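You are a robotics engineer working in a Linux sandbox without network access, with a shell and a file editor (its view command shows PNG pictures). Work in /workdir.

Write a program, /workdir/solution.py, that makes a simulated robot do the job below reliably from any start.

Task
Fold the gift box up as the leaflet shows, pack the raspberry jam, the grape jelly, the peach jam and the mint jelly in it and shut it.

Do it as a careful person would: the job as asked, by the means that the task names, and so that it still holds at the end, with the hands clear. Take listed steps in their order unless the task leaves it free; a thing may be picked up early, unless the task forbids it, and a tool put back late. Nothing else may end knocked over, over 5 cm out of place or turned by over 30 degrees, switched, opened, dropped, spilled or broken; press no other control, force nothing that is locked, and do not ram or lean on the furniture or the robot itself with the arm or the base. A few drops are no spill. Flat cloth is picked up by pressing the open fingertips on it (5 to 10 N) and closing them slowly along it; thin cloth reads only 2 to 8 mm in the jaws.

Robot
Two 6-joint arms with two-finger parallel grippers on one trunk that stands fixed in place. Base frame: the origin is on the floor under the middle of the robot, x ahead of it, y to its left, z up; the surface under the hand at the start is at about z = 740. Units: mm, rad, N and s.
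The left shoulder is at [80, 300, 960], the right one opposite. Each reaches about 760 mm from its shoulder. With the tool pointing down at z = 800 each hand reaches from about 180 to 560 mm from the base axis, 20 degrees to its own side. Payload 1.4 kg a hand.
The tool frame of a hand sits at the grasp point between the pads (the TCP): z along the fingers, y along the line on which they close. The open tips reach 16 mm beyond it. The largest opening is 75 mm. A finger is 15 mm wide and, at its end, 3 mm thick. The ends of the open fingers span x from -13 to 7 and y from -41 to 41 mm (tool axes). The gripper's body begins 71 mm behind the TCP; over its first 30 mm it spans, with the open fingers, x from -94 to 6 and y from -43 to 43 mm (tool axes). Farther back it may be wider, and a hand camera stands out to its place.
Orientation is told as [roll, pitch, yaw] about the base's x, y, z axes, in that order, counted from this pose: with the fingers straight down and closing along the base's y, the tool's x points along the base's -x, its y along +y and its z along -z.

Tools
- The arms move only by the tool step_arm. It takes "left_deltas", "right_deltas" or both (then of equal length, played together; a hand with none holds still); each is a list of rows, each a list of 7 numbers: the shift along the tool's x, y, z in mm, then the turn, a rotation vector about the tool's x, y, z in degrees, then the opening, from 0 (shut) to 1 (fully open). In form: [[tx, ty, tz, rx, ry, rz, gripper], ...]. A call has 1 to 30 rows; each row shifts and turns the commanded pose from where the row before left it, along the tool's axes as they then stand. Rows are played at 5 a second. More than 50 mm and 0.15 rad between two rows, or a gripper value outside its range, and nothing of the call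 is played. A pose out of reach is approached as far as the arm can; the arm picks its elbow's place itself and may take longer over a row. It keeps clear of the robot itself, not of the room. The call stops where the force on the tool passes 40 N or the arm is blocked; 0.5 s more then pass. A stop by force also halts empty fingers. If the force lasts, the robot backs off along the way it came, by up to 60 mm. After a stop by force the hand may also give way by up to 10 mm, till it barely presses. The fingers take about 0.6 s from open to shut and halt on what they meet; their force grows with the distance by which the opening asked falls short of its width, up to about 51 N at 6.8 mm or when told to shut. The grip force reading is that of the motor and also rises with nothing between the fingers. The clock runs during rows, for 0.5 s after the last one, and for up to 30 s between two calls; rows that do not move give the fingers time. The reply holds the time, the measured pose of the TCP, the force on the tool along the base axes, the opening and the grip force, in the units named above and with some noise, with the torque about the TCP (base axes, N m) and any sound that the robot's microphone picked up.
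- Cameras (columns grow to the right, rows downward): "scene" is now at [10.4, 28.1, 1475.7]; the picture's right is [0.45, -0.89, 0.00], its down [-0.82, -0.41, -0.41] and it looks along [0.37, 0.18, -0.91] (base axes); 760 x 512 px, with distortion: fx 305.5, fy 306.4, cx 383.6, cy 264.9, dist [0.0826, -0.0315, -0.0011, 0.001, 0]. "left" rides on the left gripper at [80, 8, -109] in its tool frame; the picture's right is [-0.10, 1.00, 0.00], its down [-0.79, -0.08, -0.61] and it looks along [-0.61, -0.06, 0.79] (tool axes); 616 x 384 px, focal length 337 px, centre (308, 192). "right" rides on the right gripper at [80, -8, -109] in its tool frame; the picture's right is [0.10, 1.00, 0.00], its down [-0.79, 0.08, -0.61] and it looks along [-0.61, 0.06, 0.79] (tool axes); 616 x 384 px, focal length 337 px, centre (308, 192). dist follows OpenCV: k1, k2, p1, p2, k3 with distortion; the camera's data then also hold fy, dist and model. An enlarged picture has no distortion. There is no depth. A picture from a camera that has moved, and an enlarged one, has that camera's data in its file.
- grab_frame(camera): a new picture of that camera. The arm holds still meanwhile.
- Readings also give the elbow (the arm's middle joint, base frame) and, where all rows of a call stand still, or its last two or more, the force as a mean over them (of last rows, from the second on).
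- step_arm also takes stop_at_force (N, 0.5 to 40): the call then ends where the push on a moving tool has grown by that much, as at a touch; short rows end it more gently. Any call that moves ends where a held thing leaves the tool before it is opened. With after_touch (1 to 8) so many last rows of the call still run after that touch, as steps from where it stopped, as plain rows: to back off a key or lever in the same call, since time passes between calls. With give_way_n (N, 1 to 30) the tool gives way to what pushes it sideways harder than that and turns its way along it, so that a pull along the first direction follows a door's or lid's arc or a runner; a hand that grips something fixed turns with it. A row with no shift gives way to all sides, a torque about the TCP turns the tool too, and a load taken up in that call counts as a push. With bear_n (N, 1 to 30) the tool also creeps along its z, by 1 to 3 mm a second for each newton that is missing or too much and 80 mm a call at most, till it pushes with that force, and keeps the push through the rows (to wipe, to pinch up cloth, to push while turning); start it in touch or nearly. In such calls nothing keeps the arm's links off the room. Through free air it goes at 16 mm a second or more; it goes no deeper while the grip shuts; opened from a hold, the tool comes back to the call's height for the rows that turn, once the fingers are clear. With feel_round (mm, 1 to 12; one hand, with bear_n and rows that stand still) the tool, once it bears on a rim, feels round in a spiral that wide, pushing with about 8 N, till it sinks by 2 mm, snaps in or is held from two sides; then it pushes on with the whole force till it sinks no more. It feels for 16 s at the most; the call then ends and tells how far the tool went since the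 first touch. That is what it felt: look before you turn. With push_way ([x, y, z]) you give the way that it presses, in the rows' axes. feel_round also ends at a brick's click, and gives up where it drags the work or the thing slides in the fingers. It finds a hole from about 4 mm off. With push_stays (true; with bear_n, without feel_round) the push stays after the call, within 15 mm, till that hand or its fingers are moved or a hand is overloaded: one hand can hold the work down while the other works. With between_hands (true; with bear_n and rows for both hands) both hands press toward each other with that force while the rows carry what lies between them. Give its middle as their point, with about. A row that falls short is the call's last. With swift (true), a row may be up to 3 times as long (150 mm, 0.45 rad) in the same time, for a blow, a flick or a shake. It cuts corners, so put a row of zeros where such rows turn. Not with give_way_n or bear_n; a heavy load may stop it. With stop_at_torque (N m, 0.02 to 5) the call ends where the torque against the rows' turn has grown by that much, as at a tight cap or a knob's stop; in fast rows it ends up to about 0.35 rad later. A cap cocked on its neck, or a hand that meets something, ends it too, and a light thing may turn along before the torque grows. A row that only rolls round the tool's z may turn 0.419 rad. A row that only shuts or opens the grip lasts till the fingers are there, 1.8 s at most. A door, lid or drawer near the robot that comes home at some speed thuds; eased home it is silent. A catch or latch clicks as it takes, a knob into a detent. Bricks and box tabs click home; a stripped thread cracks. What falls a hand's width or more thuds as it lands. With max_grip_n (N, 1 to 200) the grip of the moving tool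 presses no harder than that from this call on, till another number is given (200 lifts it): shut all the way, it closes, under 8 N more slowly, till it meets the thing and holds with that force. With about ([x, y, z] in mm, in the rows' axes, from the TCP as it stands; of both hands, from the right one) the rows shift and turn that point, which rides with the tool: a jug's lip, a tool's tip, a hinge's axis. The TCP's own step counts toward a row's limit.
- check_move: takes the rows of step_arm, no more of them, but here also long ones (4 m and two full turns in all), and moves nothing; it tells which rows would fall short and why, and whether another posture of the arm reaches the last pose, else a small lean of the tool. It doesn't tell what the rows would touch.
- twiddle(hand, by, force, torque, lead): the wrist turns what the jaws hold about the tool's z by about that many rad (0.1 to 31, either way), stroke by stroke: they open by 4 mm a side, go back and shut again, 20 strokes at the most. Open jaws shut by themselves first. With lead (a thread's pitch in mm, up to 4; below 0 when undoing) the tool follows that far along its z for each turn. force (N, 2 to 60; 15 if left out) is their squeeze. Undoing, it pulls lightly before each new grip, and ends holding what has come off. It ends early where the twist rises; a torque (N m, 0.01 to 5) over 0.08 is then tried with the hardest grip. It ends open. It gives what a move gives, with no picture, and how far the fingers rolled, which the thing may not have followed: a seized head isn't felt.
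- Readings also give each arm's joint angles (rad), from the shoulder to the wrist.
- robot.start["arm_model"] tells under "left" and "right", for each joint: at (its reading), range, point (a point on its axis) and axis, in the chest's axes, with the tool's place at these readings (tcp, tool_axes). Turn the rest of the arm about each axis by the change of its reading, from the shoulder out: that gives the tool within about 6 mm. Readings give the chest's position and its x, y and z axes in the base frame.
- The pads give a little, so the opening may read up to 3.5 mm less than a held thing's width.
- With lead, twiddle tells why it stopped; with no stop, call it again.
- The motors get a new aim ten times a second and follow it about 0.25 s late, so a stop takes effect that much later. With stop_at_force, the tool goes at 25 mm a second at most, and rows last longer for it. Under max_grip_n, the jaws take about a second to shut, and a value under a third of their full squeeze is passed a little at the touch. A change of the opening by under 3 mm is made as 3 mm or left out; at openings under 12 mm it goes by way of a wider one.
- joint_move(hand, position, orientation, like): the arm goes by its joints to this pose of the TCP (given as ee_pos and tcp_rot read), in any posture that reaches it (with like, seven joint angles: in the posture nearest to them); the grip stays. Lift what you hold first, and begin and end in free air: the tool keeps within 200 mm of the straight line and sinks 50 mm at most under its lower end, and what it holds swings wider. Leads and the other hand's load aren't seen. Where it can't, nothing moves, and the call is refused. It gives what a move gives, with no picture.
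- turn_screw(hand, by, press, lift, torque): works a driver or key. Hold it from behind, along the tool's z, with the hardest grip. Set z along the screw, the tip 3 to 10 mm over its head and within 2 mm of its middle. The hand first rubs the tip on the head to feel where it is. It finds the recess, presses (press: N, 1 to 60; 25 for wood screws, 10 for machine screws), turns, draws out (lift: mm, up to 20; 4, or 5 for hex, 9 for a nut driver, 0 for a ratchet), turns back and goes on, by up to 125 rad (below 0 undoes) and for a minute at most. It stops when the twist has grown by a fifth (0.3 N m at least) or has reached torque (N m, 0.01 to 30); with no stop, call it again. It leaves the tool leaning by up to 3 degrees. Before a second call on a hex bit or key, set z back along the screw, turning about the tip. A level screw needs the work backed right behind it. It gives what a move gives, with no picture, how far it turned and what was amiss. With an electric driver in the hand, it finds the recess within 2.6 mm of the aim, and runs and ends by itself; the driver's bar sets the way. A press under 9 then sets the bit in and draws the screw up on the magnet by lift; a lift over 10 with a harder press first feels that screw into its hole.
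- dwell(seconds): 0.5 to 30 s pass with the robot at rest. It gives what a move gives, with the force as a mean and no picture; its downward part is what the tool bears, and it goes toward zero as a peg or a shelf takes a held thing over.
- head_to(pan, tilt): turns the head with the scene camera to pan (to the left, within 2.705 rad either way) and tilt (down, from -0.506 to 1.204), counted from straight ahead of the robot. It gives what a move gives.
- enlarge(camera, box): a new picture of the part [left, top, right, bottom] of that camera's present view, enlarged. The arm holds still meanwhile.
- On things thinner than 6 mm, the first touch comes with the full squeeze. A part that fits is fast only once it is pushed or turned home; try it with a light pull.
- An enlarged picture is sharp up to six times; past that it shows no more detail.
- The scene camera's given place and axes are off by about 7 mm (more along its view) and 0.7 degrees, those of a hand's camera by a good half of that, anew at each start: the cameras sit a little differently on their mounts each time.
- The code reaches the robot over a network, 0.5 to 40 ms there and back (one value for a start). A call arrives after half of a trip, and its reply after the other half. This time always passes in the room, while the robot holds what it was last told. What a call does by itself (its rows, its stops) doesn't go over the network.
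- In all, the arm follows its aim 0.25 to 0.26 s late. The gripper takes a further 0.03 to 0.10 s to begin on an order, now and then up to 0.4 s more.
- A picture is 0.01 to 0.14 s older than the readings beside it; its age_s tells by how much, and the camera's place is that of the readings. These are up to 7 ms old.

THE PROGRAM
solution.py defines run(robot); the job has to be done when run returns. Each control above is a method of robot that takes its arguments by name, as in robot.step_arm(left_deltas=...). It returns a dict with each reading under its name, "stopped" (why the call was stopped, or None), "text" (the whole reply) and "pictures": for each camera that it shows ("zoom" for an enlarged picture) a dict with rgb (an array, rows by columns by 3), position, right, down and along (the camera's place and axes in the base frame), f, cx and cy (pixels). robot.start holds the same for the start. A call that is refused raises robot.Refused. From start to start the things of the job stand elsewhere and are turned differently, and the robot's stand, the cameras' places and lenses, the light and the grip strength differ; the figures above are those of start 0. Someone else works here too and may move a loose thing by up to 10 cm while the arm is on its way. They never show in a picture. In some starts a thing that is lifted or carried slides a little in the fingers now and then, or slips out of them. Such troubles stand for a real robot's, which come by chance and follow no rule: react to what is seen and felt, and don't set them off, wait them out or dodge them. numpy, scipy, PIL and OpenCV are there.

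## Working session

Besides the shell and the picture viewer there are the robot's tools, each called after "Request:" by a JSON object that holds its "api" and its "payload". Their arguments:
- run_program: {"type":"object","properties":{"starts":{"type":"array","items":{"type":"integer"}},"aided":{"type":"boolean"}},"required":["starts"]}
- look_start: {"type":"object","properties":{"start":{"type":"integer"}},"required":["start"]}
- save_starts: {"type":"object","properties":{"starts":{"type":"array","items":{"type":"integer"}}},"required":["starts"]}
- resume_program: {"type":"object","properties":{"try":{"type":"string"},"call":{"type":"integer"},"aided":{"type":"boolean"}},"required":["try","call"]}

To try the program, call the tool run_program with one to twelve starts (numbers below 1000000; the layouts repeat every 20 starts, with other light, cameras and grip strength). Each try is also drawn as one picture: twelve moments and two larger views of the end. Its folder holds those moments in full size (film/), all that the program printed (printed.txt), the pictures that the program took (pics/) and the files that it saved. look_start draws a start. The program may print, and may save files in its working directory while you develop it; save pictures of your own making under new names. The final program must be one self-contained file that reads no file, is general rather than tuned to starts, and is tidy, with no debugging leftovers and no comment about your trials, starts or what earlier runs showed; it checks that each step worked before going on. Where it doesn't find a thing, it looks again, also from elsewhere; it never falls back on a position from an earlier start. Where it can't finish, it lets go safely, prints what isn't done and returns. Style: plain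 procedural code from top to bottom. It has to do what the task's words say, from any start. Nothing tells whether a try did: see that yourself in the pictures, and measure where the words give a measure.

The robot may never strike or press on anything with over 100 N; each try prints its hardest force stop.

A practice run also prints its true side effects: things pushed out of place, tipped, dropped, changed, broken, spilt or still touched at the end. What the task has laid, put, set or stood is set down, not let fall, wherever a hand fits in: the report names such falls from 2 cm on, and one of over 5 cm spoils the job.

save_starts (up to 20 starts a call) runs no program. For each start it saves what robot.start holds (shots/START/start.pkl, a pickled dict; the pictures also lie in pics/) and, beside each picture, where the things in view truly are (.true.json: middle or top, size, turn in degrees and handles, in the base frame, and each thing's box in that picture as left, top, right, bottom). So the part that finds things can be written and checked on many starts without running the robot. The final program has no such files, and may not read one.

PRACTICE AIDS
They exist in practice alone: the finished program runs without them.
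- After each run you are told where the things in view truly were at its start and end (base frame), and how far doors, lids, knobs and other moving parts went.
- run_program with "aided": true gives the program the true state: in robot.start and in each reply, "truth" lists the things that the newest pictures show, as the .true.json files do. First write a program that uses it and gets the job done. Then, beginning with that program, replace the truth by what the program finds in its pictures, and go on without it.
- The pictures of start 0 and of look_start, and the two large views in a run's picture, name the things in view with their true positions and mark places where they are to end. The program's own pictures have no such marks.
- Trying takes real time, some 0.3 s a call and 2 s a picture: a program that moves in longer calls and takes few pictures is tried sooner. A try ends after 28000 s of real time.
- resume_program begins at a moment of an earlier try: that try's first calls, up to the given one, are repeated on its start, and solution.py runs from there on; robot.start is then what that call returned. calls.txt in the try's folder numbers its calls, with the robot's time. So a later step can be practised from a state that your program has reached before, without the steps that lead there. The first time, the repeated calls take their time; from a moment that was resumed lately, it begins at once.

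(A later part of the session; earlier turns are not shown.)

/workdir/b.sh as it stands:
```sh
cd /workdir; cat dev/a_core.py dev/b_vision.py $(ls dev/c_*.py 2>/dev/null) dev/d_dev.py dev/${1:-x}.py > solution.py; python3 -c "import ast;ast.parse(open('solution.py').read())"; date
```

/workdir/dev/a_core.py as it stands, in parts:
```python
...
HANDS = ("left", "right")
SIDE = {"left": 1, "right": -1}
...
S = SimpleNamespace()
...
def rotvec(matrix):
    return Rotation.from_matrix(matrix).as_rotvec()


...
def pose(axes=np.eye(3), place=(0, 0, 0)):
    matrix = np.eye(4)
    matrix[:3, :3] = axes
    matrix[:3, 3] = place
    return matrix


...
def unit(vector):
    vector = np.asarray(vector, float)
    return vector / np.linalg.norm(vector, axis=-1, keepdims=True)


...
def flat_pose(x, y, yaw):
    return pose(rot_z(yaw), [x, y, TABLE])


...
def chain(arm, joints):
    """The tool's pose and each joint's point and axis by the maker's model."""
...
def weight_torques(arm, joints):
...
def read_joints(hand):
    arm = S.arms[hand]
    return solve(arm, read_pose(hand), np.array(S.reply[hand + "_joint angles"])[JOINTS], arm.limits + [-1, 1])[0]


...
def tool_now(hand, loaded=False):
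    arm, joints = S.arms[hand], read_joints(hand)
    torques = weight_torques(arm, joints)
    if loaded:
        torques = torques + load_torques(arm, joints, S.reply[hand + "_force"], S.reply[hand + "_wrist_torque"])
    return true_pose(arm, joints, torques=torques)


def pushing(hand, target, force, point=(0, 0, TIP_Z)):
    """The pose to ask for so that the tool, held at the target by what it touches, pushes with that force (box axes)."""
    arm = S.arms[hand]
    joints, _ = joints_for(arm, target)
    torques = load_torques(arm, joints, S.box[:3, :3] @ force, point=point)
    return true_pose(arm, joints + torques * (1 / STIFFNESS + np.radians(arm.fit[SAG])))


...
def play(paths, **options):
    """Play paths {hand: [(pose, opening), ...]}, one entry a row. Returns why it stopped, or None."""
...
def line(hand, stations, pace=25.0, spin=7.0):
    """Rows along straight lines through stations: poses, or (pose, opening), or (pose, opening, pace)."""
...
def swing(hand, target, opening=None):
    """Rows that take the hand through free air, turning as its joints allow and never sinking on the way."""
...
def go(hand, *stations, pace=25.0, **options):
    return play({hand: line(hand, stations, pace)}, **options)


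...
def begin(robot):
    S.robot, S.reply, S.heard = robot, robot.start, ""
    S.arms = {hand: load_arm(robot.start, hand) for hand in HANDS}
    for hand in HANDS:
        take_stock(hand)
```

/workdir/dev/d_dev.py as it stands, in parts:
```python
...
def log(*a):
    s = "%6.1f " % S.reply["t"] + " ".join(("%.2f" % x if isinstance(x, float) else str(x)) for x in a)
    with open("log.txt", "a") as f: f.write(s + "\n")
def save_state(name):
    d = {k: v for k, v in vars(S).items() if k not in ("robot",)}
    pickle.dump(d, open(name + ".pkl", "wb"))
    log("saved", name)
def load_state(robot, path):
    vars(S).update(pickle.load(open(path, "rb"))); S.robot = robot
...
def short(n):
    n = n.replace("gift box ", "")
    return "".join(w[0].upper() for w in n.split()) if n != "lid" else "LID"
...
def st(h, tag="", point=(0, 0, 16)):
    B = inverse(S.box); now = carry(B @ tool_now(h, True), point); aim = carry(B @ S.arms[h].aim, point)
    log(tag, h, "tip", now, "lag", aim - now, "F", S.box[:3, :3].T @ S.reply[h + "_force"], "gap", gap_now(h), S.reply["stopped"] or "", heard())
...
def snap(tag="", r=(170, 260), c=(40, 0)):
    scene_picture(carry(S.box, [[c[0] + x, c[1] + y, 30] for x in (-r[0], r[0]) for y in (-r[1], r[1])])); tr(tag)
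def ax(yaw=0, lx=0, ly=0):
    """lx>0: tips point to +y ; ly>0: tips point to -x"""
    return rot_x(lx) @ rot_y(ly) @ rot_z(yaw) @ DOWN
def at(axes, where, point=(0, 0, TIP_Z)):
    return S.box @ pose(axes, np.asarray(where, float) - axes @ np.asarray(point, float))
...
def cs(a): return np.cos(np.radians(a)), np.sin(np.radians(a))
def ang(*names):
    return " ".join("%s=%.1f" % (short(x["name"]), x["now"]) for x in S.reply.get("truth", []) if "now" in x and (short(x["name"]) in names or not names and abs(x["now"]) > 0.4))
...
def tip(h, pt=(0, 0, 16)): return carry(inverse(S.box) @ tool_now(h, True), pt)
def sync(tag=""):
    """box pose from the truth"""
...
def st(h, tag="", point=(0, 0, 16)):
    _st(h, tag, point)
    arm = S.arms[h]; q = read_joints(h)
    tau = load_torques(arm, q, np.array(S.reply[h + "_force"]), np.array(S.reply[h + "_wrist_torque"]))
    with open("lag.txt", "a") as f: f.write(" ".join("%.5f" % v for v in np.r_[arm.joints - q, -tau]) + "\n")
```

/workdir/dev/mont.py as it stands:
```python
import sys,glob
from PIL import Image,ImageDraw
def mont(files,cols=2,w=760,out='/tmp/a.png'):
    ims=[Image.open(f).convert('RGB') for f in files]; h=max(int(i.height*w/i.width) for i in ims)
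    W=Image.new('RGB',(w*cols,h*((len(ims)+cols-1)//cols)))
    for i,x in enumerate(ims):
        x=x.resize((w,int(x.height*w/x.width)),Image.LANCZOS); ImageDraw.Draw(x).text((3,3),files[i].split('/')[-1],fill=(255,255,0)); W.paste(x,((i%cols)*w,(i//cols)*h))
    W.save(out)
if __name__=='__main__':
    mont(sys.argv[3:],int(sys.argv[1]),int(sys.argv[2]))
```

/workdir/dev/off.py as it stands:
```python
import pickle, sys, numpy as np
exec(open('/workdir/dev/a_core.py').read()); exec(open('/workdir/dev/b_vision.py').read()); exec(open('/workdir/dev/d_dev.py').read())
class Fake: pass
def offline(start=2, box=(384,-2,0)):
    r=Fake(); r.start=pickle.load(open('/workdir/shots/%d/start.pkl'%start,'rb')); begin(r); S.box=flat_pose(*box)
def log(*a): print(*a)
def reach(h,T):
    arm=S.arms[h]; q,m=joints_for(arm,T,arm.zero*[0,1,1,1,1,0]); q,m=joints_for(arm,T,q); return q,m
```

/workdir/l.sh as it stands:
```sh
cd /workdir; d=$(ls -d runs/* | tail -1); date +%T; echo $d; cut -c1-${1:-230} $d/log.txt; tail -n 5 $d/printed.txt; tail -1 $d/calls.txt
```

```bash
cd /workdir && sh l.sh
```

```text
14:31:14
runs/024_start2
  87.8  TRUTH ([367.0, -2.0, 741.0], -88.0, 0) BW=-0 FW=59 LFE=-0 LOW=0 LID=0 RBE=1 RFE=-0 RIW=-0 RLW=1 ROW=1 RWT=-0
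  93.1 MISS left 0 6.70 [0.5 1.3 0.8 1.5 1.4 0.2]
  96.3 hold left tip [  7.7 102.7   5.6] lag [ 66.9 -32.5 -30. ] F [-3.6  5.5 24.2] gap 74.40  left hand out of reach, approached as far as the arm can: row 11 (row 11: joint 4 at its end (1 is at the shoulder); short by 17.0 mm a
  97.4 start right tip [-96.1 -80.   44.3] lag [1.1 0.  0.7] F [-1.  -0.8  0.4] gap 0.00  stops so far: 1, the hardest at 40 N
  99.9 a=70 FW=68.3 right tip [-71.4 -82.3  51.3] lag [19.8  3.7 -1.4] F [-5.5 -0.3  7. ] gap 0.00  stops so far: 1, the hardest at 40 Nt: 99.9 | stops so far: 1, the hardest at 40 N
 101.7 a=80 FW=88.1 right tip [-51.2 -81.7  50.9] lag [14.3  7.3  1.6] F [-3.3 -1.6  1.1] gap 0.00  stops so far: 1, the hardest at 40 Nt: 101.7 | stops so far: 1, the hardest at 40 N
 103.2 a=90 FW=90.9 right tip [-42.  -78.9  53.6] lag [10.9  6.3  1.4] F [-0.4 -0.9  1.7] gap 0.00  stops so far: 1, the hardest at 40 Nt: 103.2 | stops so far: 1, the hardest at 40 N
 103.2  TRUTH ([371.0, -24.0, 741.0], -88.0, 0) BW=0 FW=91 LBE=0 LFE=-0 LIW=0 LLW=0 LOW=0 LWT=0 RFE=-0 ROW=0 RWT=-0
 104.6 a=100 FW=95.7 right tip [-37.3 -81.7  52.7] lag [14.8  9.5  1.8] F [-3.8 -2.9  0.6] gap 0.00  stops so far: 1, the hardest at 40 Nt: 104.6 | stops so far: 1, the hardest at 40 N
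 106.3 a=110 FW=103.4 right tip [-27.6 -80.1  50.5] lag [17.5 10.2  1.8] F [-3.3 -1.7  0.4] gap 0.00  stops so far: 1, the hardest at 40 Nt: 106.3 | stops so far: 1, the hardest at 40 N
 107.9 a=120 FW=107.1 right tip [-19.4 -79.   47.5] lag [21.4  8.7  1.2] F [-4.6 -1.1  1.8] gap 0.00  stops so far: 1, the hardest at 40 Nt: 107.9 | stops so far: 1, the hardest at 40 N
 109.6 a=130 FW=117.6 right tip [ -8.5 -78.6  43. ] lag [21.5  6.7  0.4] F [-3.4 -1.8  2.2] gap 0.00  stops so far: 1, the hardest at 40 Nt: 109.6 | stops so far: 1, the hardest at 40 N
 109.6  TRUTH ([380.0, -26.0, 741.0], -85.0, 0) BW=0 FW=118 LBE=0 LFE=-0 LIW=0 LLW=0 LOW=-0 LWT=0 RBE=1 RFE=-0 ROW=0
 111.2 a=140 FW=121.5 right tip [ -8.7 -79.4  37.5] lag [30.5  5.  -1.5] F [-6.8 -0.2  5.7] gap 0.00  stops so far: 1, the hardest at 40 Nt: 111.2 | stops so far: 1, the hardest at 40 N
 113.2 a=150 FW=120.0 right tip [ -2.6 -84.6  28.9] lag [45.4 11.2 -2.2] F [-9.2 -2.4  7.6] gap 0.00  stops so far: 1, the hardest at 40 Nt: 113.2 | stops so far: 1, the hardest at 40 N
 115.0 a=160 FW=119.3 right tip [ -2.8 -85.7  21.9] lag [62.8 20.  -4.4] F [-12.1  -2.8  10. ] gap 0.00  stops so far: 1, the hardest at 40 Nt: 115.0 | stops so far: 1, the hardest at 40 N
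 115.0  TRUTH ([395.0, -29.0, 741.0], -79.0, 0) BW=0 FW=119 LBE=0 LFE=-0 LIW=0 LLW=0 LOW=-0 LWT=0 RBE=1 RFE=-0 ROW=0
 116.9 a=168 FW=119.4 right tip [ -3.9 -86.5  23.1] lag [ 83.6  31.1 -19.6] F [-14.3  -5.7  22.3] gap 0.00  stops so far: 1, the hardest at 40 Nt: 116.9 | right hand out of reach, approached as far as the arm can: row 2 (row 2: th
 116.9 end TRUTH ([395.0, -29.0, 741.0], -79.0, 0) BW=0 FW=119 LBE=0 LFE=-0 LIW=0 LLW=0 LOW=-0 LWT=0 RBE=1 RFE=-0 ROW=0
 122.8 free TRUTH ([396.0, -29.0, 741.0], -79.0, 0) BW=0 FW=70 LBE=0 LFE=-0 LIW=0 LLW=0 LOW=-0 LWT=0 LID=-0 RFE=-0 ROW=0
 122.8 free right tip [-100.8  -83.   103.8] lag [ 5.8  3.  -3.8] F [ 1.1 -0.7  0.2] gap 0.00  stops so far: 1, the hardest at 40 Nt: 122.8 | stops so far: 1, the hardest at 40 N
 122.8 20s TRUTH ([396.0, -29.0, 741.0], -79.0, 0) BW=0 FW=70 LBE=0 LFE=-0 LIW=0 LLW=0 LOW=-0 LWT=0 LID=-0 RFE=-0 ROW=0
 122.8 saved s
104 143.4 s enlarge
```

```bash
cd /workdir && ls runs/024_start2/pics | grep png | tail -8; python3 dev/mont.py 2 700 $(ls runs/024_start2/pics/*zoom.png | tail -5 | head -4); sed -n 68,105p runs/024_start2/calls.txt | cut -c1-80 | tr '\n' ';'
```

```text
083_right.png
084_scene.png
098_zoom.png
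108_zoom.png
116_zoom.png
120_zoom.png
123_zoom.png
126_zoom.png
68 87.8 s grab_frame;69 89.3 s step_arm;70 92.1 s step_arm;71 93.1 s step_arm;72 96.3 s step_arm;73 97.4 s step_arm;74 98.9 s step_arm;75 99.9 s step_arm;76 101.0 s step_arm;77 101.7 s step_arm;78 102.4 s step_arm;79 103.2 s step_arm;80 103.2 s enlarge;81 103.9 s step_arm;82 104.6 s step_arm;83 105.6 s step_arm;84 106.3 s step_arm;85 107.2 s step_arm;86 107.9 s step_arm;87 108.8 s step_arm;88 109.6 s step_arm;89 109.6 s enlarge;90 110.5 s step_arm;91 111.2 s step_arm;92 112.2 s step_arm;93 113.2 s step_arm;94 114.1 s step_arm;95 115.0 s step_arm;96 115.1 s enlarge;97 116.0 s step_arm;98 116.9 s step_arm;99 116.9 s enlarge;100 119.5 s step_arm;101 122.8 s step_arm;102 122.8 s enlarge;103 143.4 s dwell;104 143.4 s enlarge;
```

View /tmp/a.png

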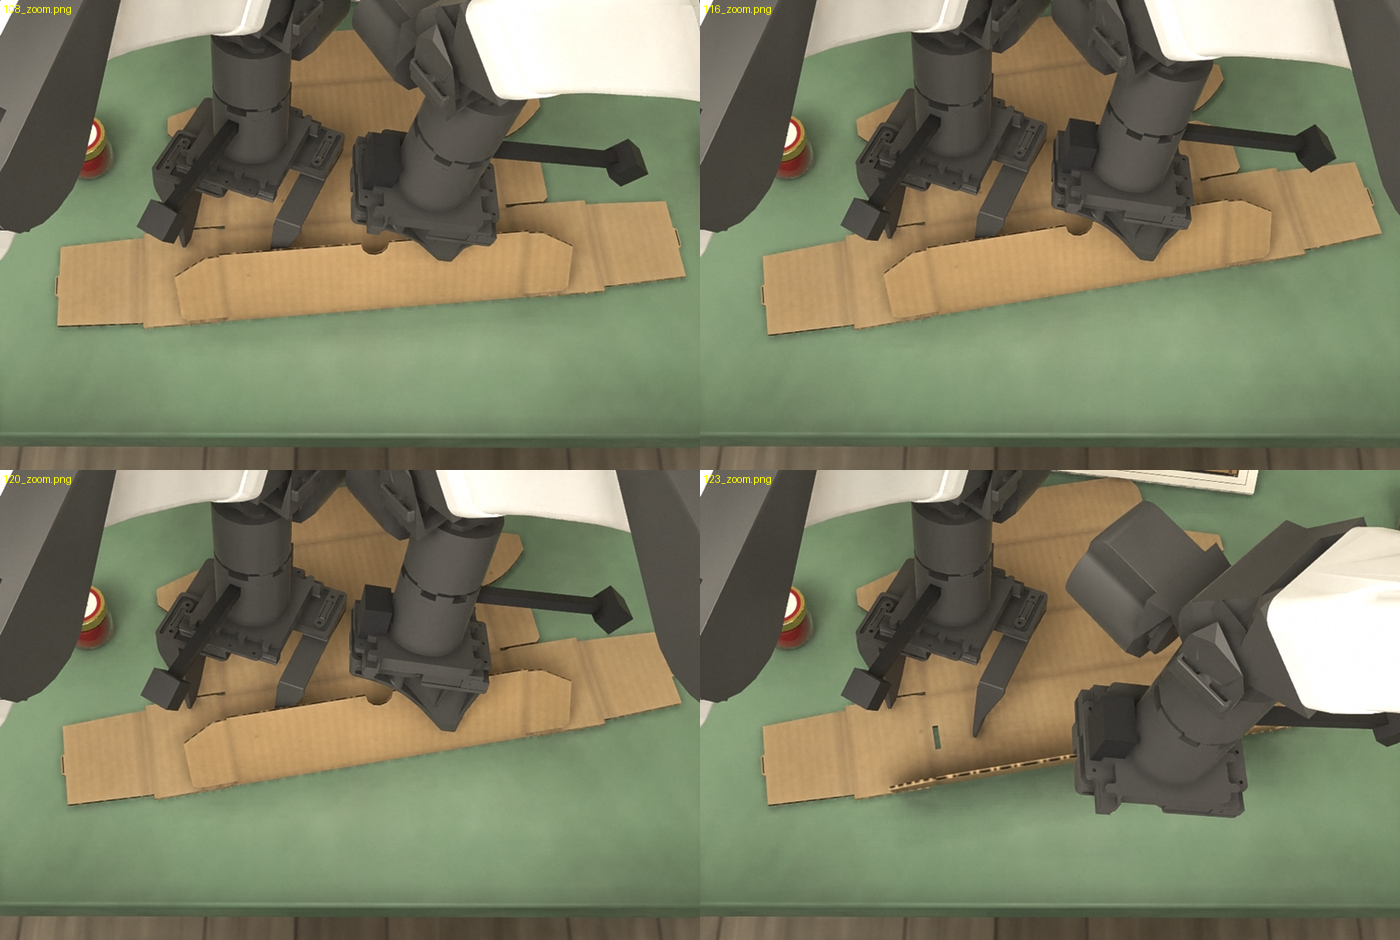

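```bash
cd /workdir && cat > dev/x.py <<'EOF'
def run(robot):
    load_state(robot, "/workdir/runs/024_start2/s.pkl"); S.A = {}
    h = "right"
    go("left", tool_now("left", True), pose(place=[0, 0, 90]) @ tool_now("left", True), pace=12); sync()
    L = lambda z, f=None: at(ax(-20, 0, -20), (100, 80, z)) if f is None else pushing("left", at(ax(-20, 0, -20), (100, 80, z)), f)
    R = ax(90, 15, -10)
    play({"left": swing("left", L(80), 1), h: swing(h, at(R, (-105, -80, 100)), 0)})
    go("left", L(10), (L(0), 1, 4)); go("left", L(3, [0, 0, -22]), pace=8); st("left", "hold")
    go(h, at(R, (-95, -80, 45)))
    st(h, "start")
    def P(a, r=52):
        c, s = cs(a); return np.array([-41.5 - r * c - 3 * s, -80, 1.5 + r * s - 2 * c])
    def fold(angles):
        off = np.zeros(3)
        for a in angles:
            for k in range(2):
                go(h, at(R, P(a) + off), pace=8)
                err = P(a) - tip(h); off = off + 0.7 * err
                if S.reply["stopped"]: break
            st(h, "a=%d %s" % (a, ang("FW")))
            if S.reply["stopped"] or np.linalg.norm(off) > 50: break
    def free():
        snap("end")
        go(h, at(R, tip(h)), pace=10)
        a = [x["now"] for x in S.reply["truth"] if short(x["name"]) == "FW"][0]
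        go(h, *[at(R, P(b)) for b in np.arange(a, 55, -10)], at(R, (-95, -80, 45)), pace=15)
        snap("free"); st(h, "free")
    fold((85, 100, 115, 125, 135, 145, 155, 165, 175)); free()
    save_state("s")
EOF
sh b.sh
```

```text
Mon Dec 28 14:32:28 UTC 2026
```

Request:
{"api": "resume_program", "payload": {"try": "024_start2", "call": 102, "aided": true}}

```text
start 2: the program ran to its end; ended at 150 s after 24 calls; force stops 1, the hardest at 40 N; side effects: gift back is still touched; picture: runs/025_start2/film.png
truly, at the start (base frame, mm): gift box middle [384.0, -2.0, 741.0], turned -88.0 degrees; raspberry jam middle [479.0, 220.0, 761.0], turned -178.0 degrees; gift box inside top [388.0, -2.0, 743.0], turned -88.0 degrees; grape jelly middle [597.0, 288.0, 761.0], turned 22.0 degrees; peach jam middle [460.0, -335.0, 761.0], turned -1.0 degrees; mint jelly middle [593.0, -352.0, 761.0], turned -43.0 degrees; gift box left outer wall middle [379.0, 154.0, 741.0], turned to -0.0 degrees (shut 90.0, open 0.0); gift box left wall top middle [378.0, 190.0, 741.0], turned to -0.0 degrees (shut 90.0, open 0.0); gift box left front ear middle [308.0, 133.0, 741.0], turned to -0.0 degrees (shut 90.0, open 0.0); gift box left inner wall middle [377.0, 224.0, 741.0], turned to -0.0 degrees (shut 90.0, open 0.0); gift box left back ear middle [452.0, 138.0, 741.0], turned to 0.0 degrees (shut 90.0, open 0.0); gift box right front ear middle [316.0, -142.0, 741.0], turned to -0.0 degrees (shut 90.0, open 0.0); gift box left lid wing middle [525.0, 137.0, 741.0], turned to 0.0 degrees (shut 90.0, open 0.0); gift box front wall middle [310.0, -4.0, 741.0], turned to -0.0 degrees (shut 90.0, open 0.0); gift box right outer wall middle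 [388.0, -158.0, 741.0], turned to -0.0 degrees (shut 90.0, open 0.0); gift box right wall top middle [389.0, -194.0, 741.0], turned to -0.0 degrees (shut 90.0, open 0.0)
truly, at the end (base frame, mm): gift box middle [395.0, -29.0, 742.0], turned -79.0 degrees; raspberry jam middle [479.0, 220.0, 761.0], turned -178.0 degrees; gift box inside top [399.0, -28.0, 743.0], turned -79.0 degrees; mint jelly middle [593.0, -352.0, 761.0], turned -43.0 degrees; gift box left back ear middle [441.0, 120.0, 742.0], turned to 0.2 degrees (shut 90.0, open 0.0); gift box back wall middle [468.0, -15.0, 741.0], turned to 0.3 degrees (shut 90.0, open 0.0); gift box right front ear middle [374.0, -173.0, 772.0], turned to -9.7 degrees (shut 90.0, open 0.0); gift box left lid wing middle [513.0, 131.0, 742.0], turned to 0.1 degrees (shut 90.0, open 0.0); gift box lid middle [539.0, -2.0, 741.0], turned to 0.0 degrees (shut 90.0, open 0.0); gift box front wall middle [352.0, -37.0, 774.0], turned to 84.3 degrees (shut 90.0, open 0.0); gift box left outer wall middle [366.0, 124.0, 742.0], turned to 0.0 degrees (shut 90.0, open 0.0); gift box right outer wall middle [424.0, -182.0, 742.0], turned to 0.0 degrees (shut 90.0, open 0.0); gift box tuck flap middle [607.0, 11.0, 742.0], turned to 0.0 degrees (shut 90.0, open 0.0); gift box left wall top middle [360.0, 160.0, 742.0], turned to 0.4 degrees (shut 90.0, open 0.0); gift box left front ear middle [323.0, 97.0, 772.0], turned to -9.7 degrees (shut 90.0, open 0.0); gift box left inner wall middle [353.0, 194.0, 742.0], turned to 0.0 degrees (shut 90.0, open 0.0)
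truly, parts that move: gift box left outer wall turns from 90 (shut) to 0 (open) degrees: -0 at the start, -0 to 0.3 on the way, 0 at the end; gift box left wall top turns from 90 (shut) to 0 (open) degrees: -0 at the start, -0 to 0.5 on the way, 0.4 at the end; gift box left front ear turns from 90 (shut) to 0 (open) degrees: -0 at the start, -20.8 to -0 on the way, -9.7 at the end; gift box left inner wall turns from 90 (shut) to 0 (open) degrees: -0 at the start, -0 to 0.1 on the way, 0 at the end; gift box left back ear turns from 90 (shut) to 0 (open) degrees: 0 at the start, 0 to 0.2 on the way, 0.2 at the end; gift box right front ear turns from 90 (shut) to 0 (open) degrees: -0 at the start, -21 to -0 on the way, -9.7 at the end; gift box left lid wing turns from 90 (shut) to 0 (open) degrees: 0 at the start, 0 to 0.1 on the way, 0.1 at the end; gift box front wall turns from 90 (shut) to 0 (open) degrees: -0 at the start, -0 to 147.1 on the way, 84.3 at the end
```

```bash
cd /workdir && sh l.sh 130
```

```text
14:34:51
runs/025_start2
 126.2  TRUTH ([395.0, -29.0, 742.0], -79.0, 0) BW=0 FW=70 LBE=0 LFE=-0 LIW=0 LLW=0 LOW=0 LWT=0 LID=-0 RFE=-0 ROW=0
 131.0 hold left tip [101.1  75.3   1.4] lag [-25.   18.1 -22.4] F [ 0.2  4.5 29.3] gap 73.90  stops so far: 1, the hardest at 40 
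 132.1 start right tip [-102.1  -82.5   50. ] lag [ 7.1  2.5 -5. ] F [-0.7  1.2  0.9] gap 0.00  stops so far: 1, the hardest at 40
 134.8 a=85 FW=82.2 right tip [-55.5 -82.4  52.7] lag [15.5  4.6 -1.7] F [-3.  -0.2  0.5] gap 0.00  stops so far: 1, the hardest a
 136.6 a=100 FW=97.5 right tip [-40.  -82.3  51.7] lag [22.8  7.9 -0.5] F [-4.  -2.1  1.7] gap 0.00  stops so far: 1, the hardest 
 138.5 a=115 FW=114.2 right tip [-24.6 -80.7  48.9] lag [27.   8.5  0.2] F [-4.7 -0.2  1.8] gap 0.00  stops so far: 1, the hardest
 140.1 a=125 FW=125.2 right tip [-15.2 -79.5  45.5] lag [29.8  7.9  0.6] F [-3.6 -0.   0.9] gap 0.00  stops so far: 1, the hardest
 141.8 a=135 FW=135.8 right tip [-10.3 -80.9  38.7] lag [35.   9.2  1.9] F [-6.6 -1.9  2.3] gap 0.00  stops so far: 1, the hardest
 143.4 a=145 FW=141.0 right tip [ -7.9 -81.2  33.6] lag [47.7 11.1 -0.4] F [-9.  -0.5  8.8] gap 0.00  stops so far: 1, the hardest
 145.1 a=155 FW=147.1 right tip [ -2.9 -81.   28.9] lag [59.2 12.7 -7.6] F [-10.6  -0.1  24.3] gap 0.00  stops so far: 1, the hard
 145.1 end TRUTH ([395.0, -29.0, 741.0], -79.0, 0) BW=-0 FW=147 LBE=0 LLW=0 LOW=-0 LID=0 RBE=1 RFE=-21 ROW=0 RWT=-0
 149.8 free TRUTH ([395.0, -29.0, 742.0], -79.0, 0) BW=0 FW=84 LBE=0 LFE=-10 LLW=0 LOW=0 LWT=0 LID=0 RFE=-10 ROW=0 TF=0
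 149.8 free right tip [-102.   -82.7   50. ] lag [ 7.   2.7 -5. ] F [ 0.9 -0.3  0.1] gap 0.00  stops so far: 1, the hardest at 40 
 149.8 saved s
126 149.8 s enlarge
```

```bash
cd /workdir && cat > dev/x.py <<'EOF'
def run(robot):
    begin(robot); rng = np.random.default_rng(1); data = []
    S.box = flat_pose(350, 0, 0)
    def rec(tag, prev):
        for h in HANDS:
            arm = S.arms[h]; q = read_joints(h)
            data.append(dict(h=h, tag=tag, prev=prev[h], cmd=arm.joints.copy(), q=q, F=S.reply[h + "_force"], T=S.reply[h + "_wrist_torque"], g=weight_torques(arm, q)))
    for k in range(10):
        T = {h: at(ax(SIDE[h] * rng.uniform(-100, 10), -SIDE[h] * rng.uniform(0, 40), -rng.uniform(0, 25)), (rng.uniform(-30, 80), SIDE[h] * rng.uniform(130, 220), rng.uniform(90, 170))) for h in HANDS}
        prev = {h: S.arms[h].joints.copy() for h in HANDS}
        play({h: swing(h, T[h]) for h in HANDS}); rec("big", prev)
        if k % 3 == 0:
            prev = {h: S.arms[h].joints.copy() for h in HANDS}
            play({h: [(T[h], 1)] * 3 for h in HANDS}); rec("wait", prev)
        for d in (30, 8, 3):
            prev = {h: S.arms[h].joints.copy() for h in HANDS}
            T = {h: pose(place=d * unit(rng.normal(size=3))) @ T[h] for h in HANDS}
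            play({h: line(h, [T[h]], 12) for h in HANDS}); rec("s%d" % d, prev)
    pickle.dump(data, open("fr.pkl", "wb")); log("done")
EOF
sh b.sh
```

```text
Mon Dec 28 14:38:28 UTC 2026
```

Request:
{"api": "run_program", "payload": {"starts": [2,4,5], "aided": true}}

```text
start 2: the program ran to its end; ended at 51 s after 44 calls; force stops 0; side effects: none; picture: runs/026_start2/film.png
truly, at the start (base frame, mm): gift box middle [384.0, -2.0, 741.0], turned -88.0 degrees; raspberry jam middle [479.0, 220.0, 761.0], turned -178.0 degrees; gift box inside top [388.0, -2.0, 743.0], turned -88.0 degrees; grape jelly middle [597.0, 288.0, 761.0], turned 22.0 degrees; peach jam middle [460.0, -335.0, 761.0], turned -1.0 degrees; mint jelly middle [593.0, -352.0, 761.0], turned -43.0 degrees; gift box left outer wall middle [379.0, 154.0, 741.0], turned to -0.0 degrees (shut 90.0, open 0.0); gift box left wall top middle [378.0, 190.0, 741.0], turned to -0.0 degrees (shut 90.0, open 0.0); gift box left front ear middle [308.0, 133.0, 741.0], turned to -0.0 degrees (shut 90.0, open 0.0); gift box left inner wall middle [377.0, 224.0, 741.0], turned to -0.0 degrees (shut 90.0, open 0.0); gift box left back ear middle [452.0, 138.0, 741.0], turned to 0.0 degrees (shut 90.0, open 0.0); gift box right front ear middle [316.0, -142.0, 741.0], turned to -0.0 degrees (shut 90.0, open 0.0); gift box left lid wing middle [525.0, 137.0, 741.0], turned to 0.0 degrees (shut 90.0, open 0.0); gift box front wall middle [310.0, -4.0, 741.0], turned to -0.0 degrees (shut 90.0, open 0.0); gift box right outer wall middle [388.0, -158.0, 741.0], turned to -0.0 degrees (shut 90.0, open 0.0); gift box right wall top middle [389.0, -194.0, 741.0], turned to -0.0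 degrees (shut 90.0, open 0.0)
truly, at the end (base frame, mm): gift box middle [384.0, -2.0, 741.0], turned -88.0 degrees; raspberry jam middle [479.0, 220.0, 761.0], turned -178.0 degrees; gift box inside top [388.0, -2.0, 743.0], turned -88.0 degrees; grape jelly middle [597.0, 288.0, 761.0], turned 22.0 degrees; peach jam middle [460.0, -335.0, 761.0], turned -1.0 degrees; mint jelly middle [593.0, -352.0, 761.0], turned -43.0 degrees; gift box right outer wall middle [388.0, -158.0, 741.0], turned to -0.0 degrees (shut 90.0, open 0.0); gift box right front ear middle [316.0, -142.0, 741.0], turned to -0.0 degrees (shut 90.0, open 0.0); gift box right wall top middle [389.0, -194.0, 741.0], turned to -0.0 degrees (shut 90.0, open 0.0); gift box right inner wall middle [390.0, -229.0, 741.0], turned to -0.0 degrees (shut 90.0, open 0.0); gift box left front ear middle [308.0, 133.0, 741.0], turned to -0.0 degrees (shut 90.0, open 0.0); gift box left outer wall middle [379.0, 154.0, 741.0], turned to -0.0 degrees (shut 90.0, open 0.0); gift box right back ear middle [460.0, -138.0, 741.0], turned to 0.0 degrees (shut 90.0, open 0.0); gift box left wall top middle [378.0, 190.0, 741.0], turned to -0.0 degrees (shut 90.0, open 0.0); gift box left inner wall middle [377.0, 224.0, 741.0], turned to -0.0 degrees (shut 90.0, open 0.0); gift box left back ear middle [452.0, 138.0, 741.0], turned to 0.0 degrees (shut 90.0, open 0.0)
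truly, parts that move: gift box left outer wall turns from 90 (shut) to 0 (open) degrees: -0 at the start, -0 to -0 on the way, -0 at the end; gift box left wall top turns from 90 (shut) to 0 (open) degrees: -0 at the start, -0 to -0 on the way, -0 at the end; gift box left front ear turns from 90 (shut) to 0 (open) degrees: -0 at the start, -0 to -0 on the way, -0 at the end; gift box left inner wall turns from 90 (shut) to 0 (open) degrees: -0 at the start, -0 to -0 on the way, -0 at the end; gift box left back ear turns from 90 (shut) to 0 (open) degrees: 0 at the start, 0 to 0 on the way, 0 at the end; gift box right front ear turns from 90 (shut) to 0 (open) degrees: -0 at the start, -0 to -0 on the way, -0 at the end; gift box left lid wing turns from 90 (shut) to 0 (open) degrees: 0 at the start, 0 to 0 on the way, 0 at the end; gift box front wall turns from 90 (shut) to 0 (open) degrees: -0 at the start, -0 to -0 on the way, -0 at the end

start 4: the program ran to its end; ended at 51 s after 44 calls; force stops 0; side effects: none; picture: runs/026_start4/film.png
truly, at the start (base frame, mm): gift box middle [347.0, -50.0, 741.0], turned -102.0 degrees; raspberry jam middle [652.0, 272.0, 761.0], turned 135.0 degrees; gift box inside top [351.0, -51.0, 743.0], turned -102.0 degrees; grape jelly middle [526.0, 228.0, 761.0], turned 71.0 degrees; peach jam middle [519.0, -267.0, 761.0], turned 33.0 degrees; mint jelly middle [439.0, -284.0, 761.0], turned 109.0 degrees; gift box right inner wall middle [299.0, -272.0, 741.0], turned to -0.0 degrees (shut 90.0, open 0.0); gift box right wall top middle [306.0, -237.0, 741.0], turned to -0.0 degrees (shut 90.0, open 0.0); gift box right outer wall middle [314.0, -202.0, 741.0], turned to -0.0 degrees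 (shut 90.0, open 0.0); gift box left inner wall middle [396.0, 171.0, 741.0], turned to -0.0 degrees (shut 90.0, open 0.0); gift box right front ear middle [247.0, -169.0, 741.0], turned to -0.0 degrees (shut 90.0, open 0.0); gift box right back ear middle [388.0, -200.0, 741.0], turned to 0.0 degrees (shut 90.0, open 0.0); gift box left wall top middle [388.0, 137.0, 741.0], turned to -0.0 degrees (shut 90.0, open 0.0); gift box left front ear middle [306.0, 100.0, 741.0], turned to -0.0 degrees (shut 90.0, open 0.0); gift box right lid wing middle [460.0, -213.0, 741.0], turned to 0.0 degrees (shut 90.0, open 0.0); gift box left outer wall middle [381.0, 102.0, 741.0], turned to -0.0 degrees (shut 90.0, open 0.0)
truly, at the end (base frame, mm): gift box middle [347.0, -50.0, 741.0], turned -102.0 degrees; raspberry jam middle [652.0, 272.0, 761.0], turned 135.0 degrees; gift box inside top [351.0, -51.0, 743.0], turned -102.0 degrees; peach jam middle [519.0, -267.0, 761.0], turned 33.0 degrees; mint jelly middle [439.0, -284.0, 761.0], turned 109.0 degrees; gift box right back ear middle [388.0, -200.0, 741.0], turned to 0.0 degrees (shut 90.0, open 0.0); gift box right outer wall middle [314.0, -202.0, 741.0], turned to -0.0 degrees (shut 90.0, open 0.0); gift box left wall top middle [388.0, 137.0, 741.0], turned to -0.0 degrees (shut 90.0, open 0.0); gift box left front ear middle [306.0, 100.0, 741.0], turned to -0.0 degrees (shut 90.0, open 0.0); gift box left inner wall middle [396.0, 171.0, 741.0], turned to -0.0 degrees (shut 90.0, open 0.0); gift box left outer wall middle [381.0, 102.0, 741.0], turned to -0.0 degrees (shut 90.0, open 0.0); gift box right wall top middle [306.0, -237.0, 741.0], turned to -0.0 degrees (shut 90.0, open 0.0); gift box back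 wall middle [420.0, -66.0, 741.0], turned to -0.0 degrees (shut 90.0, open 0.0); gift box right front ear middle [247.0, -169.0, 741.0], turned to -0.0 degrees (shut 90.0, open 0.0); gift box right lid wing middle [460.0, -213.0, 741.0], turned to 0.0 degrees (shut 90.0, open 0.0); gift box right inner wall middle [299.0, -272.0, 741.0], turned to -0.0 degrees (shut 90.0, open 0.0)
truly, parts that move: gift box right inner wall turns from 90 (shut) to 0 (open) degrees: -0 at the start, -0 to -0 on the way, -0 at the end; gift box right wall top turns from 90 (shut) to 0 (open) degrees: -0 at the start, -0 to -0 on the way, -0 at the end; gift box right outer wall turns from 90 (shut) to 0 (open) degrees: -0 at the start, -0 to -0 on the way, -0 at the end; gift box left inner wall turns from 90 (shut) to 0 (open) degrees: -0 at the start, -0 to -0 on the way, -0 at the end; gift box right front ear turns from 90 (shut) to 0 (open) degrees: -0 at the start, -0 to -0 on the way, -0 at the end; gift box right back ear turns from 90 (shut) to 0 (open) degrees: 0 at the start, 0 to 0 on the way, 0 at the end; gift box left wall top turns from 90 (shut) to 0 (open) degrees: -0 at the start, -0 to -0 on the way, -0 at the end; gift box left front ear turns from 90 (shut) to 0 (open) degrees: -0 at the start, -0 to -0 on the way, -0 at the end

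start 5: the program ran to its end; ended at 52 s after 44 calls; force stops 0; side effects: none; picture: runs/026_start5/film.png
truly, at the start (base frame, mm): gift box middle [297.0, -25.0, 741.0], turned -98.0 degrees; raspberry jam middle [268.0, 458.0, 761.0], turned 55.0 degrees; gift box inside top [301.0, -25.0, 743.0], turned -98.0 degrees; grape jelly middle [505.0, 234.0, 761.0], turned -112.0 degrees; peach jam middle [289.0, -346.0, 761.0], turned -87.0 degrees; mint jelly middle [463.0, -201.0, 761.0], turned -110.0 degrees; gift box right back ear middle [350.0, -171.0, 741.0], turned to 0.0 degrees (shut 90.0, open 0.0); gift box back wall middle [371.0, -35.0, 741.0], turned to -0.0 degrees (shut 90.0, open 0.0); gift box right outer wall middle [276.0, -179.0, 741.0], turned to -0.0 degrees (shut 90.0, open 0.0); gift box right front ear middle [207.0, -151.0, 741.0], turned to -0.0 degrees (shut 90.0, open 0.0); gift box right wall top middle [271.0, -215.0, 741.0], turned to -0.0 degrees (shut 90.0, open 0.0); gift box front wall middle [224.0, -14.0, 741.0], turned to -0.0 degrees (shut 90.0, open 0.0); gift box right lid wing middle [422.0, -178.0, 741.0], turned to 0.0 degrees (shut 90.0, open 0.0); gift box lid middle [442.0, -45.0, 741.0], turned to -0.0 degrees (shut 90.0, open 0.0); gift box right inner wall middle [266.0, -249.0, 741.0], turned to -0.0 degrees (shut 90.0, open 0.0); gift box tuck flap middle [510.0, -54.0, 741.0], turned to -0.0 degrees (shut 90.0, open 0.0)
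truly, at the end (base frame, mm): gift box middle [297.0, -25.0, 741.0], turned -98.0 degrees; raspberry jam middle [268.0, 458.0, 761.0], turned 55.0 degrees; gift box inside top [301.0, -25.0, 743.0], turned -98.0 degrees; grape jelly middle [505.0, 234.0, 761.0], turned -112.0 degrees; peach jam middle [289.0, -346.0, 761.0], turned -87.0 degrees; mint jelly middle [463.0, -201.0, 761.0], turned -110.0 degrees; gift box right back ear middle [350.0, -171.0, 741.0], turned to 0.0 degrees (shut 90.0, open 0.0); gift box left wall top middle [323.0, 166.0, 741.0], turned to -0.0 degrees (shut 90.0, open 0.0); gift box left outer wall middle [319.0, 130.0, 741.0], turned to -0.0 degrees (shut 90.0, open 0.0); gift box right lid wing middle [422.0, -178.0, 741.0], turned to 0.0 degrees (shut 90.0, open 0.0); gift box left inner wall middle [328.0, 200.0, 741.0], turned to -0.0 degrees (shut 90.0, open 0.0); gift box right outer wall middle [276.0, -179.0, 741.0], turned to -0.0 degrees (shut 90.0, open 0.0); gift box right wall top middle [271.0, -215.0, 741.0], turned to -0.0 degrees (shut 90.0, open 0.0); gift box left back ear middle [388.0, 102.0, 741.0], turned to 0.0 degrees (shut 90.0, open 0.0); gift box left front ear middle [245.0, 122.0, 741.0], turned to -0.0 degrees (shut 90.0, open 0.0); gift box back wall middle [371.0, -35.0, 741.0], turned to -0.0 degrees (shut 90.0, open 0.0)
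truly, parts that move: gift box right back ear turns from 90 (shut) to 0 (open) degrees: 0 at the start, 0 to 0 on the way, 0 at the end; gift box back wall turns from 90 (shut) to 0 (open) degrees: -0 at the start, -0 to -0 on the way, -0 at the end; gift box right outer wall turns from 90 (shut) to 0 (open) degrees: -0 at the start, -0 to -0 on the way, -0 at the end; gift box right front ear turns from 90 (shut) to 0 (open) degrees: -0 at the start, -0 to -0 on the way, -0 at the end; gift box right wall top turns from 90 (shut) to 0 (open) degrees: -0 at the start, -0 to -0 on the way, -0 at the end; gift box front wall turns from 90 (shut) to 0 (open) degrees: -0 at the start, -0 to -0 on the way, -0 at the end; gift box right lid wing turns from 90 (shut) to 0 (open) degrees: 0 at the start, 0 to 0 on the way, 0 at the end; gift box lid turns from 90 (shut) to 0 (open) degrees: -0 at the start, -0 to -0 on the way, -0 at the end
```

```bash
cd /workdir; ls -l --time-style=full-iso runs/026*/fr.pkl runs/026*/solution.py; cat runs/026*/log.txt
```

```text
-rw-r--r-- 1 agent agent 35370 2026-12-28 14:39:35.453974152 +0000 runs/026_start2/fr.pkl
-rw-r--r-- 1 agent agent 29998 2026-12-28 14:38:46.845067070 +0000 runs/026_start2/solution.py
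-rw-r--r-- 1 agent agent 35370 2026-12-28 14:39:35.360382798 +0000 runs/026_start4/fr.pkl
-rw-r--r-- 1 agent agent 29998 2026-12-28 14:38:47.076360664 +0000 runs/026_start4/solution.py
-rw-r--r-- 1 agent agent 35370 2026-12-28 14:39:36.816994204 +0000 runs/026_start5/fr.pkl
-rw-r--r-- 1 agent agent 29998 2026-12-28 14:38:46.792065291 +0000 runs/026_start5/solution.py
  51.4 done
  51.0 done
  51.5 done
```

```bash
cd /workdir && cat > /tmp/fr.py <<'EOF'
import pickle, numpy as np
from PIL import Image, ImageDraw
W=Image.new('RGB',(1500,900),'white'); D=ImageDraw.Draw(W)
col={'big':'red','wait':'black','s30':'blue','s8':'green','s3':'orange'}
for r,(s,h) in enumerate([(2,'left'),(2,'right'),(4,'left'),(5,'right')]):
    d=[x for x in pickle.load(open('runs/026_start%d/fr.pkl'%s,'rb')) if x['h']==h]
    for j in range(6):
        x0,y0=j*250+125,r*225+112; D.line([x0-115,y0,x0+115,y0],fill='gray'); D.line([x0,y0-100,x0,y0+100],fill='gray')
        lag=np.array([x['cmd'][j]-x['q'][j] for x in d])*1000; sc=100/np.abs(lag).max()
        D.text((x0-115,y0-105),"%d %s j%d max %.1f"%(s,h,j,np.abs(lag).max()),fill='black')
        for i,x in enumerate(d):
            if i==0: continue
            m=(x['cmd'][j]-d[i-1]['q'][j])*1000; u=x0+110*np.arcsinh(m/10)/np.arcsinh(80); v=y0-lag[i]*sc
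            D.ellipse([u-2,v-2,u+2,v+2],fill=col[x['tag']])
W.save('/tmp/a.png')
EOF
python3 /tmp/fr.py
```

```text
(no output)
```

View /tmp/a.png

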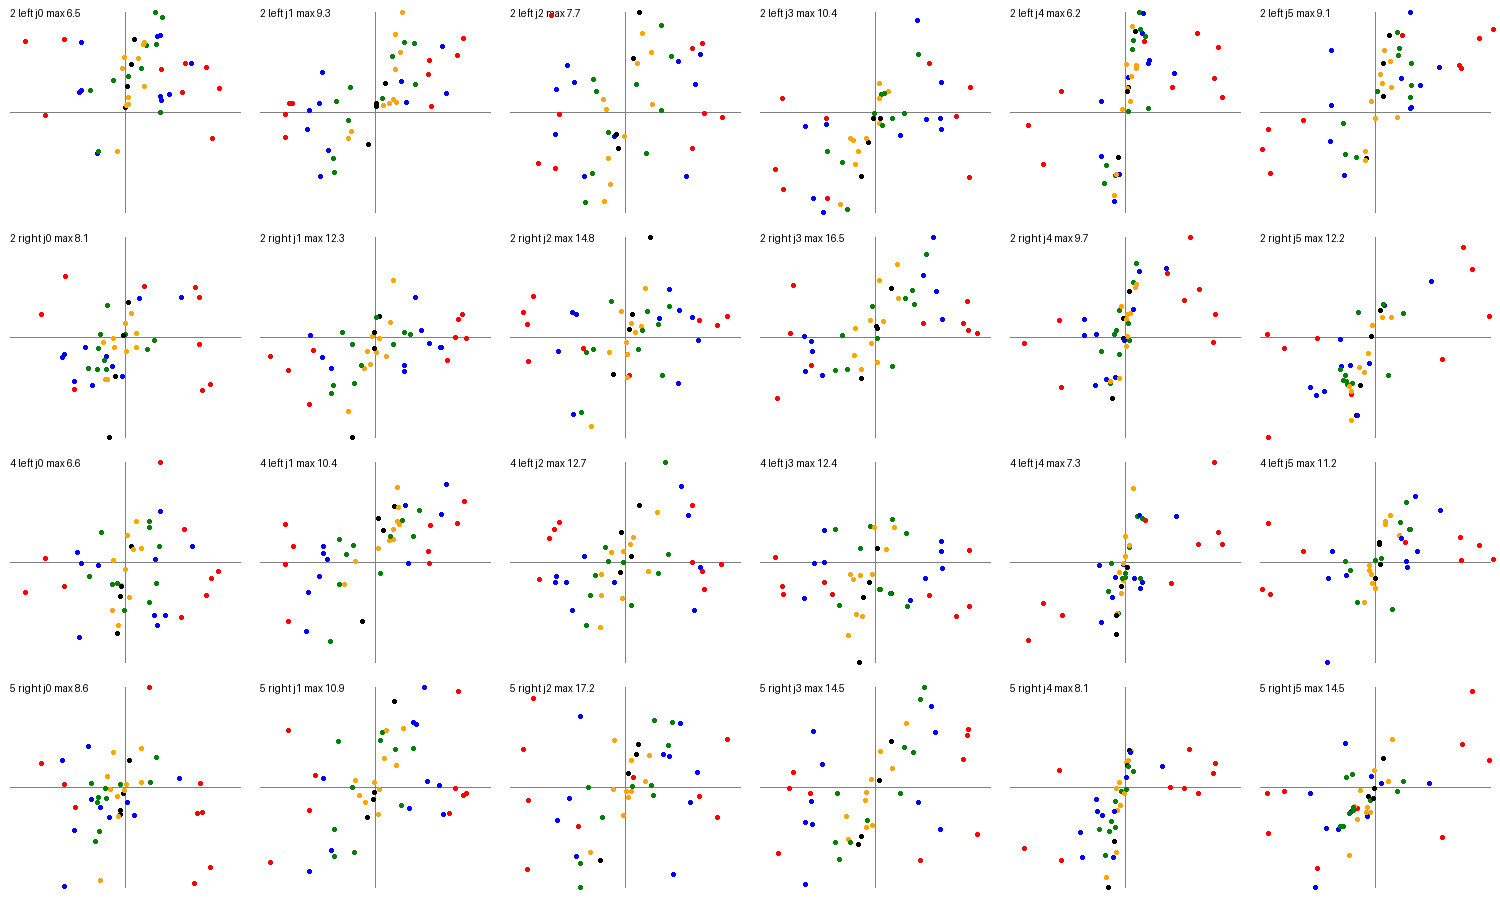

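```bash
cd /workdir && cat > /tmp/fr2.py <<'EOF'
exec(open('/workdir/dev/off.py').read())
for s,h in [(2,'right'),(4,'left')]:
    offline(s); arm=S.arms[h]
    d=[x for x in pickle.load(open('runs/026_start%d/fr.pkl'%s,'rb')) if x['h']==h]
    for i,x in enumerate(d[:19]):
        C=chain(arm,x['cmd'])[0]; Q=chain(arm,x['q'])[0]; P=chain(arm,x['prev'])[0]
        print(s,x['tag'].ljust(4),'move',C[:3,3]-P[:3,3],'lag',C[:3,3]-Q[:3,3],'rot',rotvec(C[:3,:3]@Q[:3,:3].T)*1000,'F',x['F'])
EOF
python3 /tmp/fr2.py
```

```text
2 big  move [  15.8  -72.5 -109.8] lag [-1.8 -2.1 -0.4] rot [ 4.1 -5.8  2.8] F [0.4, 0.0, 0.6]
2 wait move [0. 0. 0.] lag [-1.8 -2.1 -0.4] rot [ 4.1 -5.8  2.8] F [1.0, -0.1, 0.7]
2 s30  move [ 27.1   1.8 -13. ] lag [ 0.6 -0.6 -0.3] rot [ 3.7 -4.2  0.8] F [-0.4, -0.5, 0.6]
2 s8   move [-1.4  6.3  4.9] lag [-0.2  0.1  0.5] rot [ 2.2 -4.4 -2.8] F [1.8, -0.5, -0.6]
2 s3   move [-2.5  1.2  1.2] lag [-1.4 -0.5  0.8] rot [ 1.2 -2.4 -3.1] F [0.8, -0.4, 0.9]
2 big  move [ 46.8 -19.2  11.7] lag [ 0.1 -1.1  0. ] rot [3.3 1.9 7.8] F [-0.3, -0.4, -0.6]
2 s30  move [  5.9   2.1 -29.5] lag [-0.7 -1.  -1.3] rot [ 3.1 -0.8  6.3] F [-0.3, 0.5, 0.4]
2 s8   move [-5.4  4.9 -3.4] lag [ 0.1 -0.2 -0.7] rot [ 1.8 -3.2  3.6] F [0.6, -0.3, 0.2]
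2 s3   move [-0.1 -2.9 -0.8] lag [ 1.3 -0.7 -0.4] rot [ 4.2 -6.3  6.6] F [0.1, 0.5, -0.6]
2 big  move [-59.4  26.8  56.2] lag [0.8 1.5 0.6] rot [ 4.1 -5.7 -3. ] F [1.0, 0.2, -0.3]
2 s30  move [ 15.5  -6.  -25.4] lag [ 0.5 -0.2  0. ] rot [ 0.4 -4.3 -0.8] F [0.0, 0.9, 0.1]
2 s8   move [ 0.8 -6.6 -4.8] lag [ 0.2 -0.7 -0.4] rot [-0.1 -4.2  1.3] F [-0.5, 0.0, 1.2]
2 s3   move [-0.   2.1  2.2] lag [-0.  -0.2  0.2] rot [-0.2 -3.3 -2.8] F [-1.0, -0.3, -0.1]
2 big  move [40.3 19.3 28. ] lag [-0.2 -1.9 -1.4] rot [-3.5  3.2  2.2] F [-0.6, -0.7, -0.8]
2 wait move [0. 0. 0.] lag [-0.2 -1.5 -1.3] rot [-3.5  3.2  2.2] F [-1.0, -0.7, -0.3]
2 s30  move [  6.8 -14.8 -25.5] lag [-0.4 -0.9 -1.2] rot [1.3 1.7 4.3] F [-0.5, 0.8, -0.3]
2 s8   move [ 1.2 -1.8  7.8] lag [-0.3 -0.5  1.5] rot [ 2.1 -0.2  4.3] F [0.4, -0.6, -1.0]
2 s3   move [ 1.  -2.4  1.5] lag [-0.4 -0.9  1. ] rot [1.1 1.5 4.3] F [-0.6, 0.3, -0.1]
2 big  move [-44.6   6.9  24.5] lag [ 0. -0.  1.] rot [-4.9 -3.4  1.4] F [1.3, 0.7, 0.3]
4 big  move [ 158.  -280.9 -126.8] lag [ 0.8 -2.  -2.9] rot [-4.   2.9 -2. ] F [-3.8, -0.2, -0.4]
4 wait move [0. 0. 0.] lag [ 0.7 -1.4 -2.4] rot [-5.7 -0.9 -0.5] F [-1.3, -0.2, 0.0]
4 s30  move [-24.5  -5.6 -16.6] lag [ 0.5 -1.6  0.1] rot [-1.4  0.2  2.3] F [3.3, -0.3, 0.0]
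4 s8   move [-7.6 -2.6 -0. ] lag [ 0.6 -1.1  0.7] rot [-0.6 -2.8  2.7] F [2.5, -0.2, -1.1]
4 s3   move [-2.5 -1.7 -0.2] lag [ 0.6 -0.3  0.3] rot [ 0.4 -1.1  1.7] F [1.2, 0.0, -0.1]
4 big  move [ -5.4  60.6 -12.8] lag [ 0.4 -1.2  0.3] rot [ 4.2 -3.2  0.2] F [1.3, -1.2, -0.3]
4 s30  move [ -2.3 -30.4  -3. ] lag [ 0.8 -0.1  0.7] rot [-0.1 -1.3  5.4] F [-1.2, 0.5, 0.1]
4 s8   move [4.3 6.5 2.3] lag [-0.  -0.   0.6] rot [-1.7  1.2  0.1] F [-2.0, 0.8, -1.3]
4 s3   move [ 1.6 -2.   1.7] lag [ 0.2 -0.4  0.4] rot [-0.9  2.9  3.2] F [-0.7, 0.9, 0.6]
4 big  move [ 21.1 -32.   13.8] lag [-0.6 -0.1 -0.9] rot [ 2.  -0.6  0.3] F [-1.2, 1.3, -0.2]
4 s30  move [-21.5  20.1   6.4] lag [-0.7  0.2 -0.4] rot [-1.2 -1.4  1. ] F [1.9, -1.2, -0.3]
4 s8   move [-1. -4.  7.] lag [ 0.2 -0.4 -0.4] rot [ 0.4 -1.8  3. ] F [1.2, 0.0, -0.5]
4 s3   move [ 2.1  1.6 -1.5] lag [ 0.6 -0.5 -0.9] rot [-1.4 -1.5 -1. ] F [-1.2, 0.8, -0.1]
4 big  move [-38.9  -7.2 -21. ] lag [ 0.4  0.8 -0.7] rot [-0.2  3.5  3.7] F [-1.5, 1.7, 0.0]
4 wait move [0. 0. 0.] lag [ 0.3  1.2 -0.7] rot [-0.2  3.5  2.7] F [-1.0, -0.1, -0.5]
4 s30  move [-2.9 14.7 26.3] lag [-0.6 -0.4  0.3] rot [-2.2  0.9 -2.7] F [-1.4, -1.1, -0.8]
4 s8   move [ 7.5 -0.5 -2.9] lag [ 0.3 -0.2  0.2] rot [-2.4  2.6 -3.3] F [-2.3, 0.6, -0.2]
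4 s3   move [ 0.2  0.1 -3. ] lag [-0.3  0.1 -1.2] rot [-2.4  2.6 -3.3] F [-0.1, -0.7, -0.9]
4 big  move [ 13.8 -14.9 -21.4] lag [ 0.4 -0.6 -0.8] rot [-2.9  0.3 -0.8] F [-0.2, 1.1, 1.0]
```

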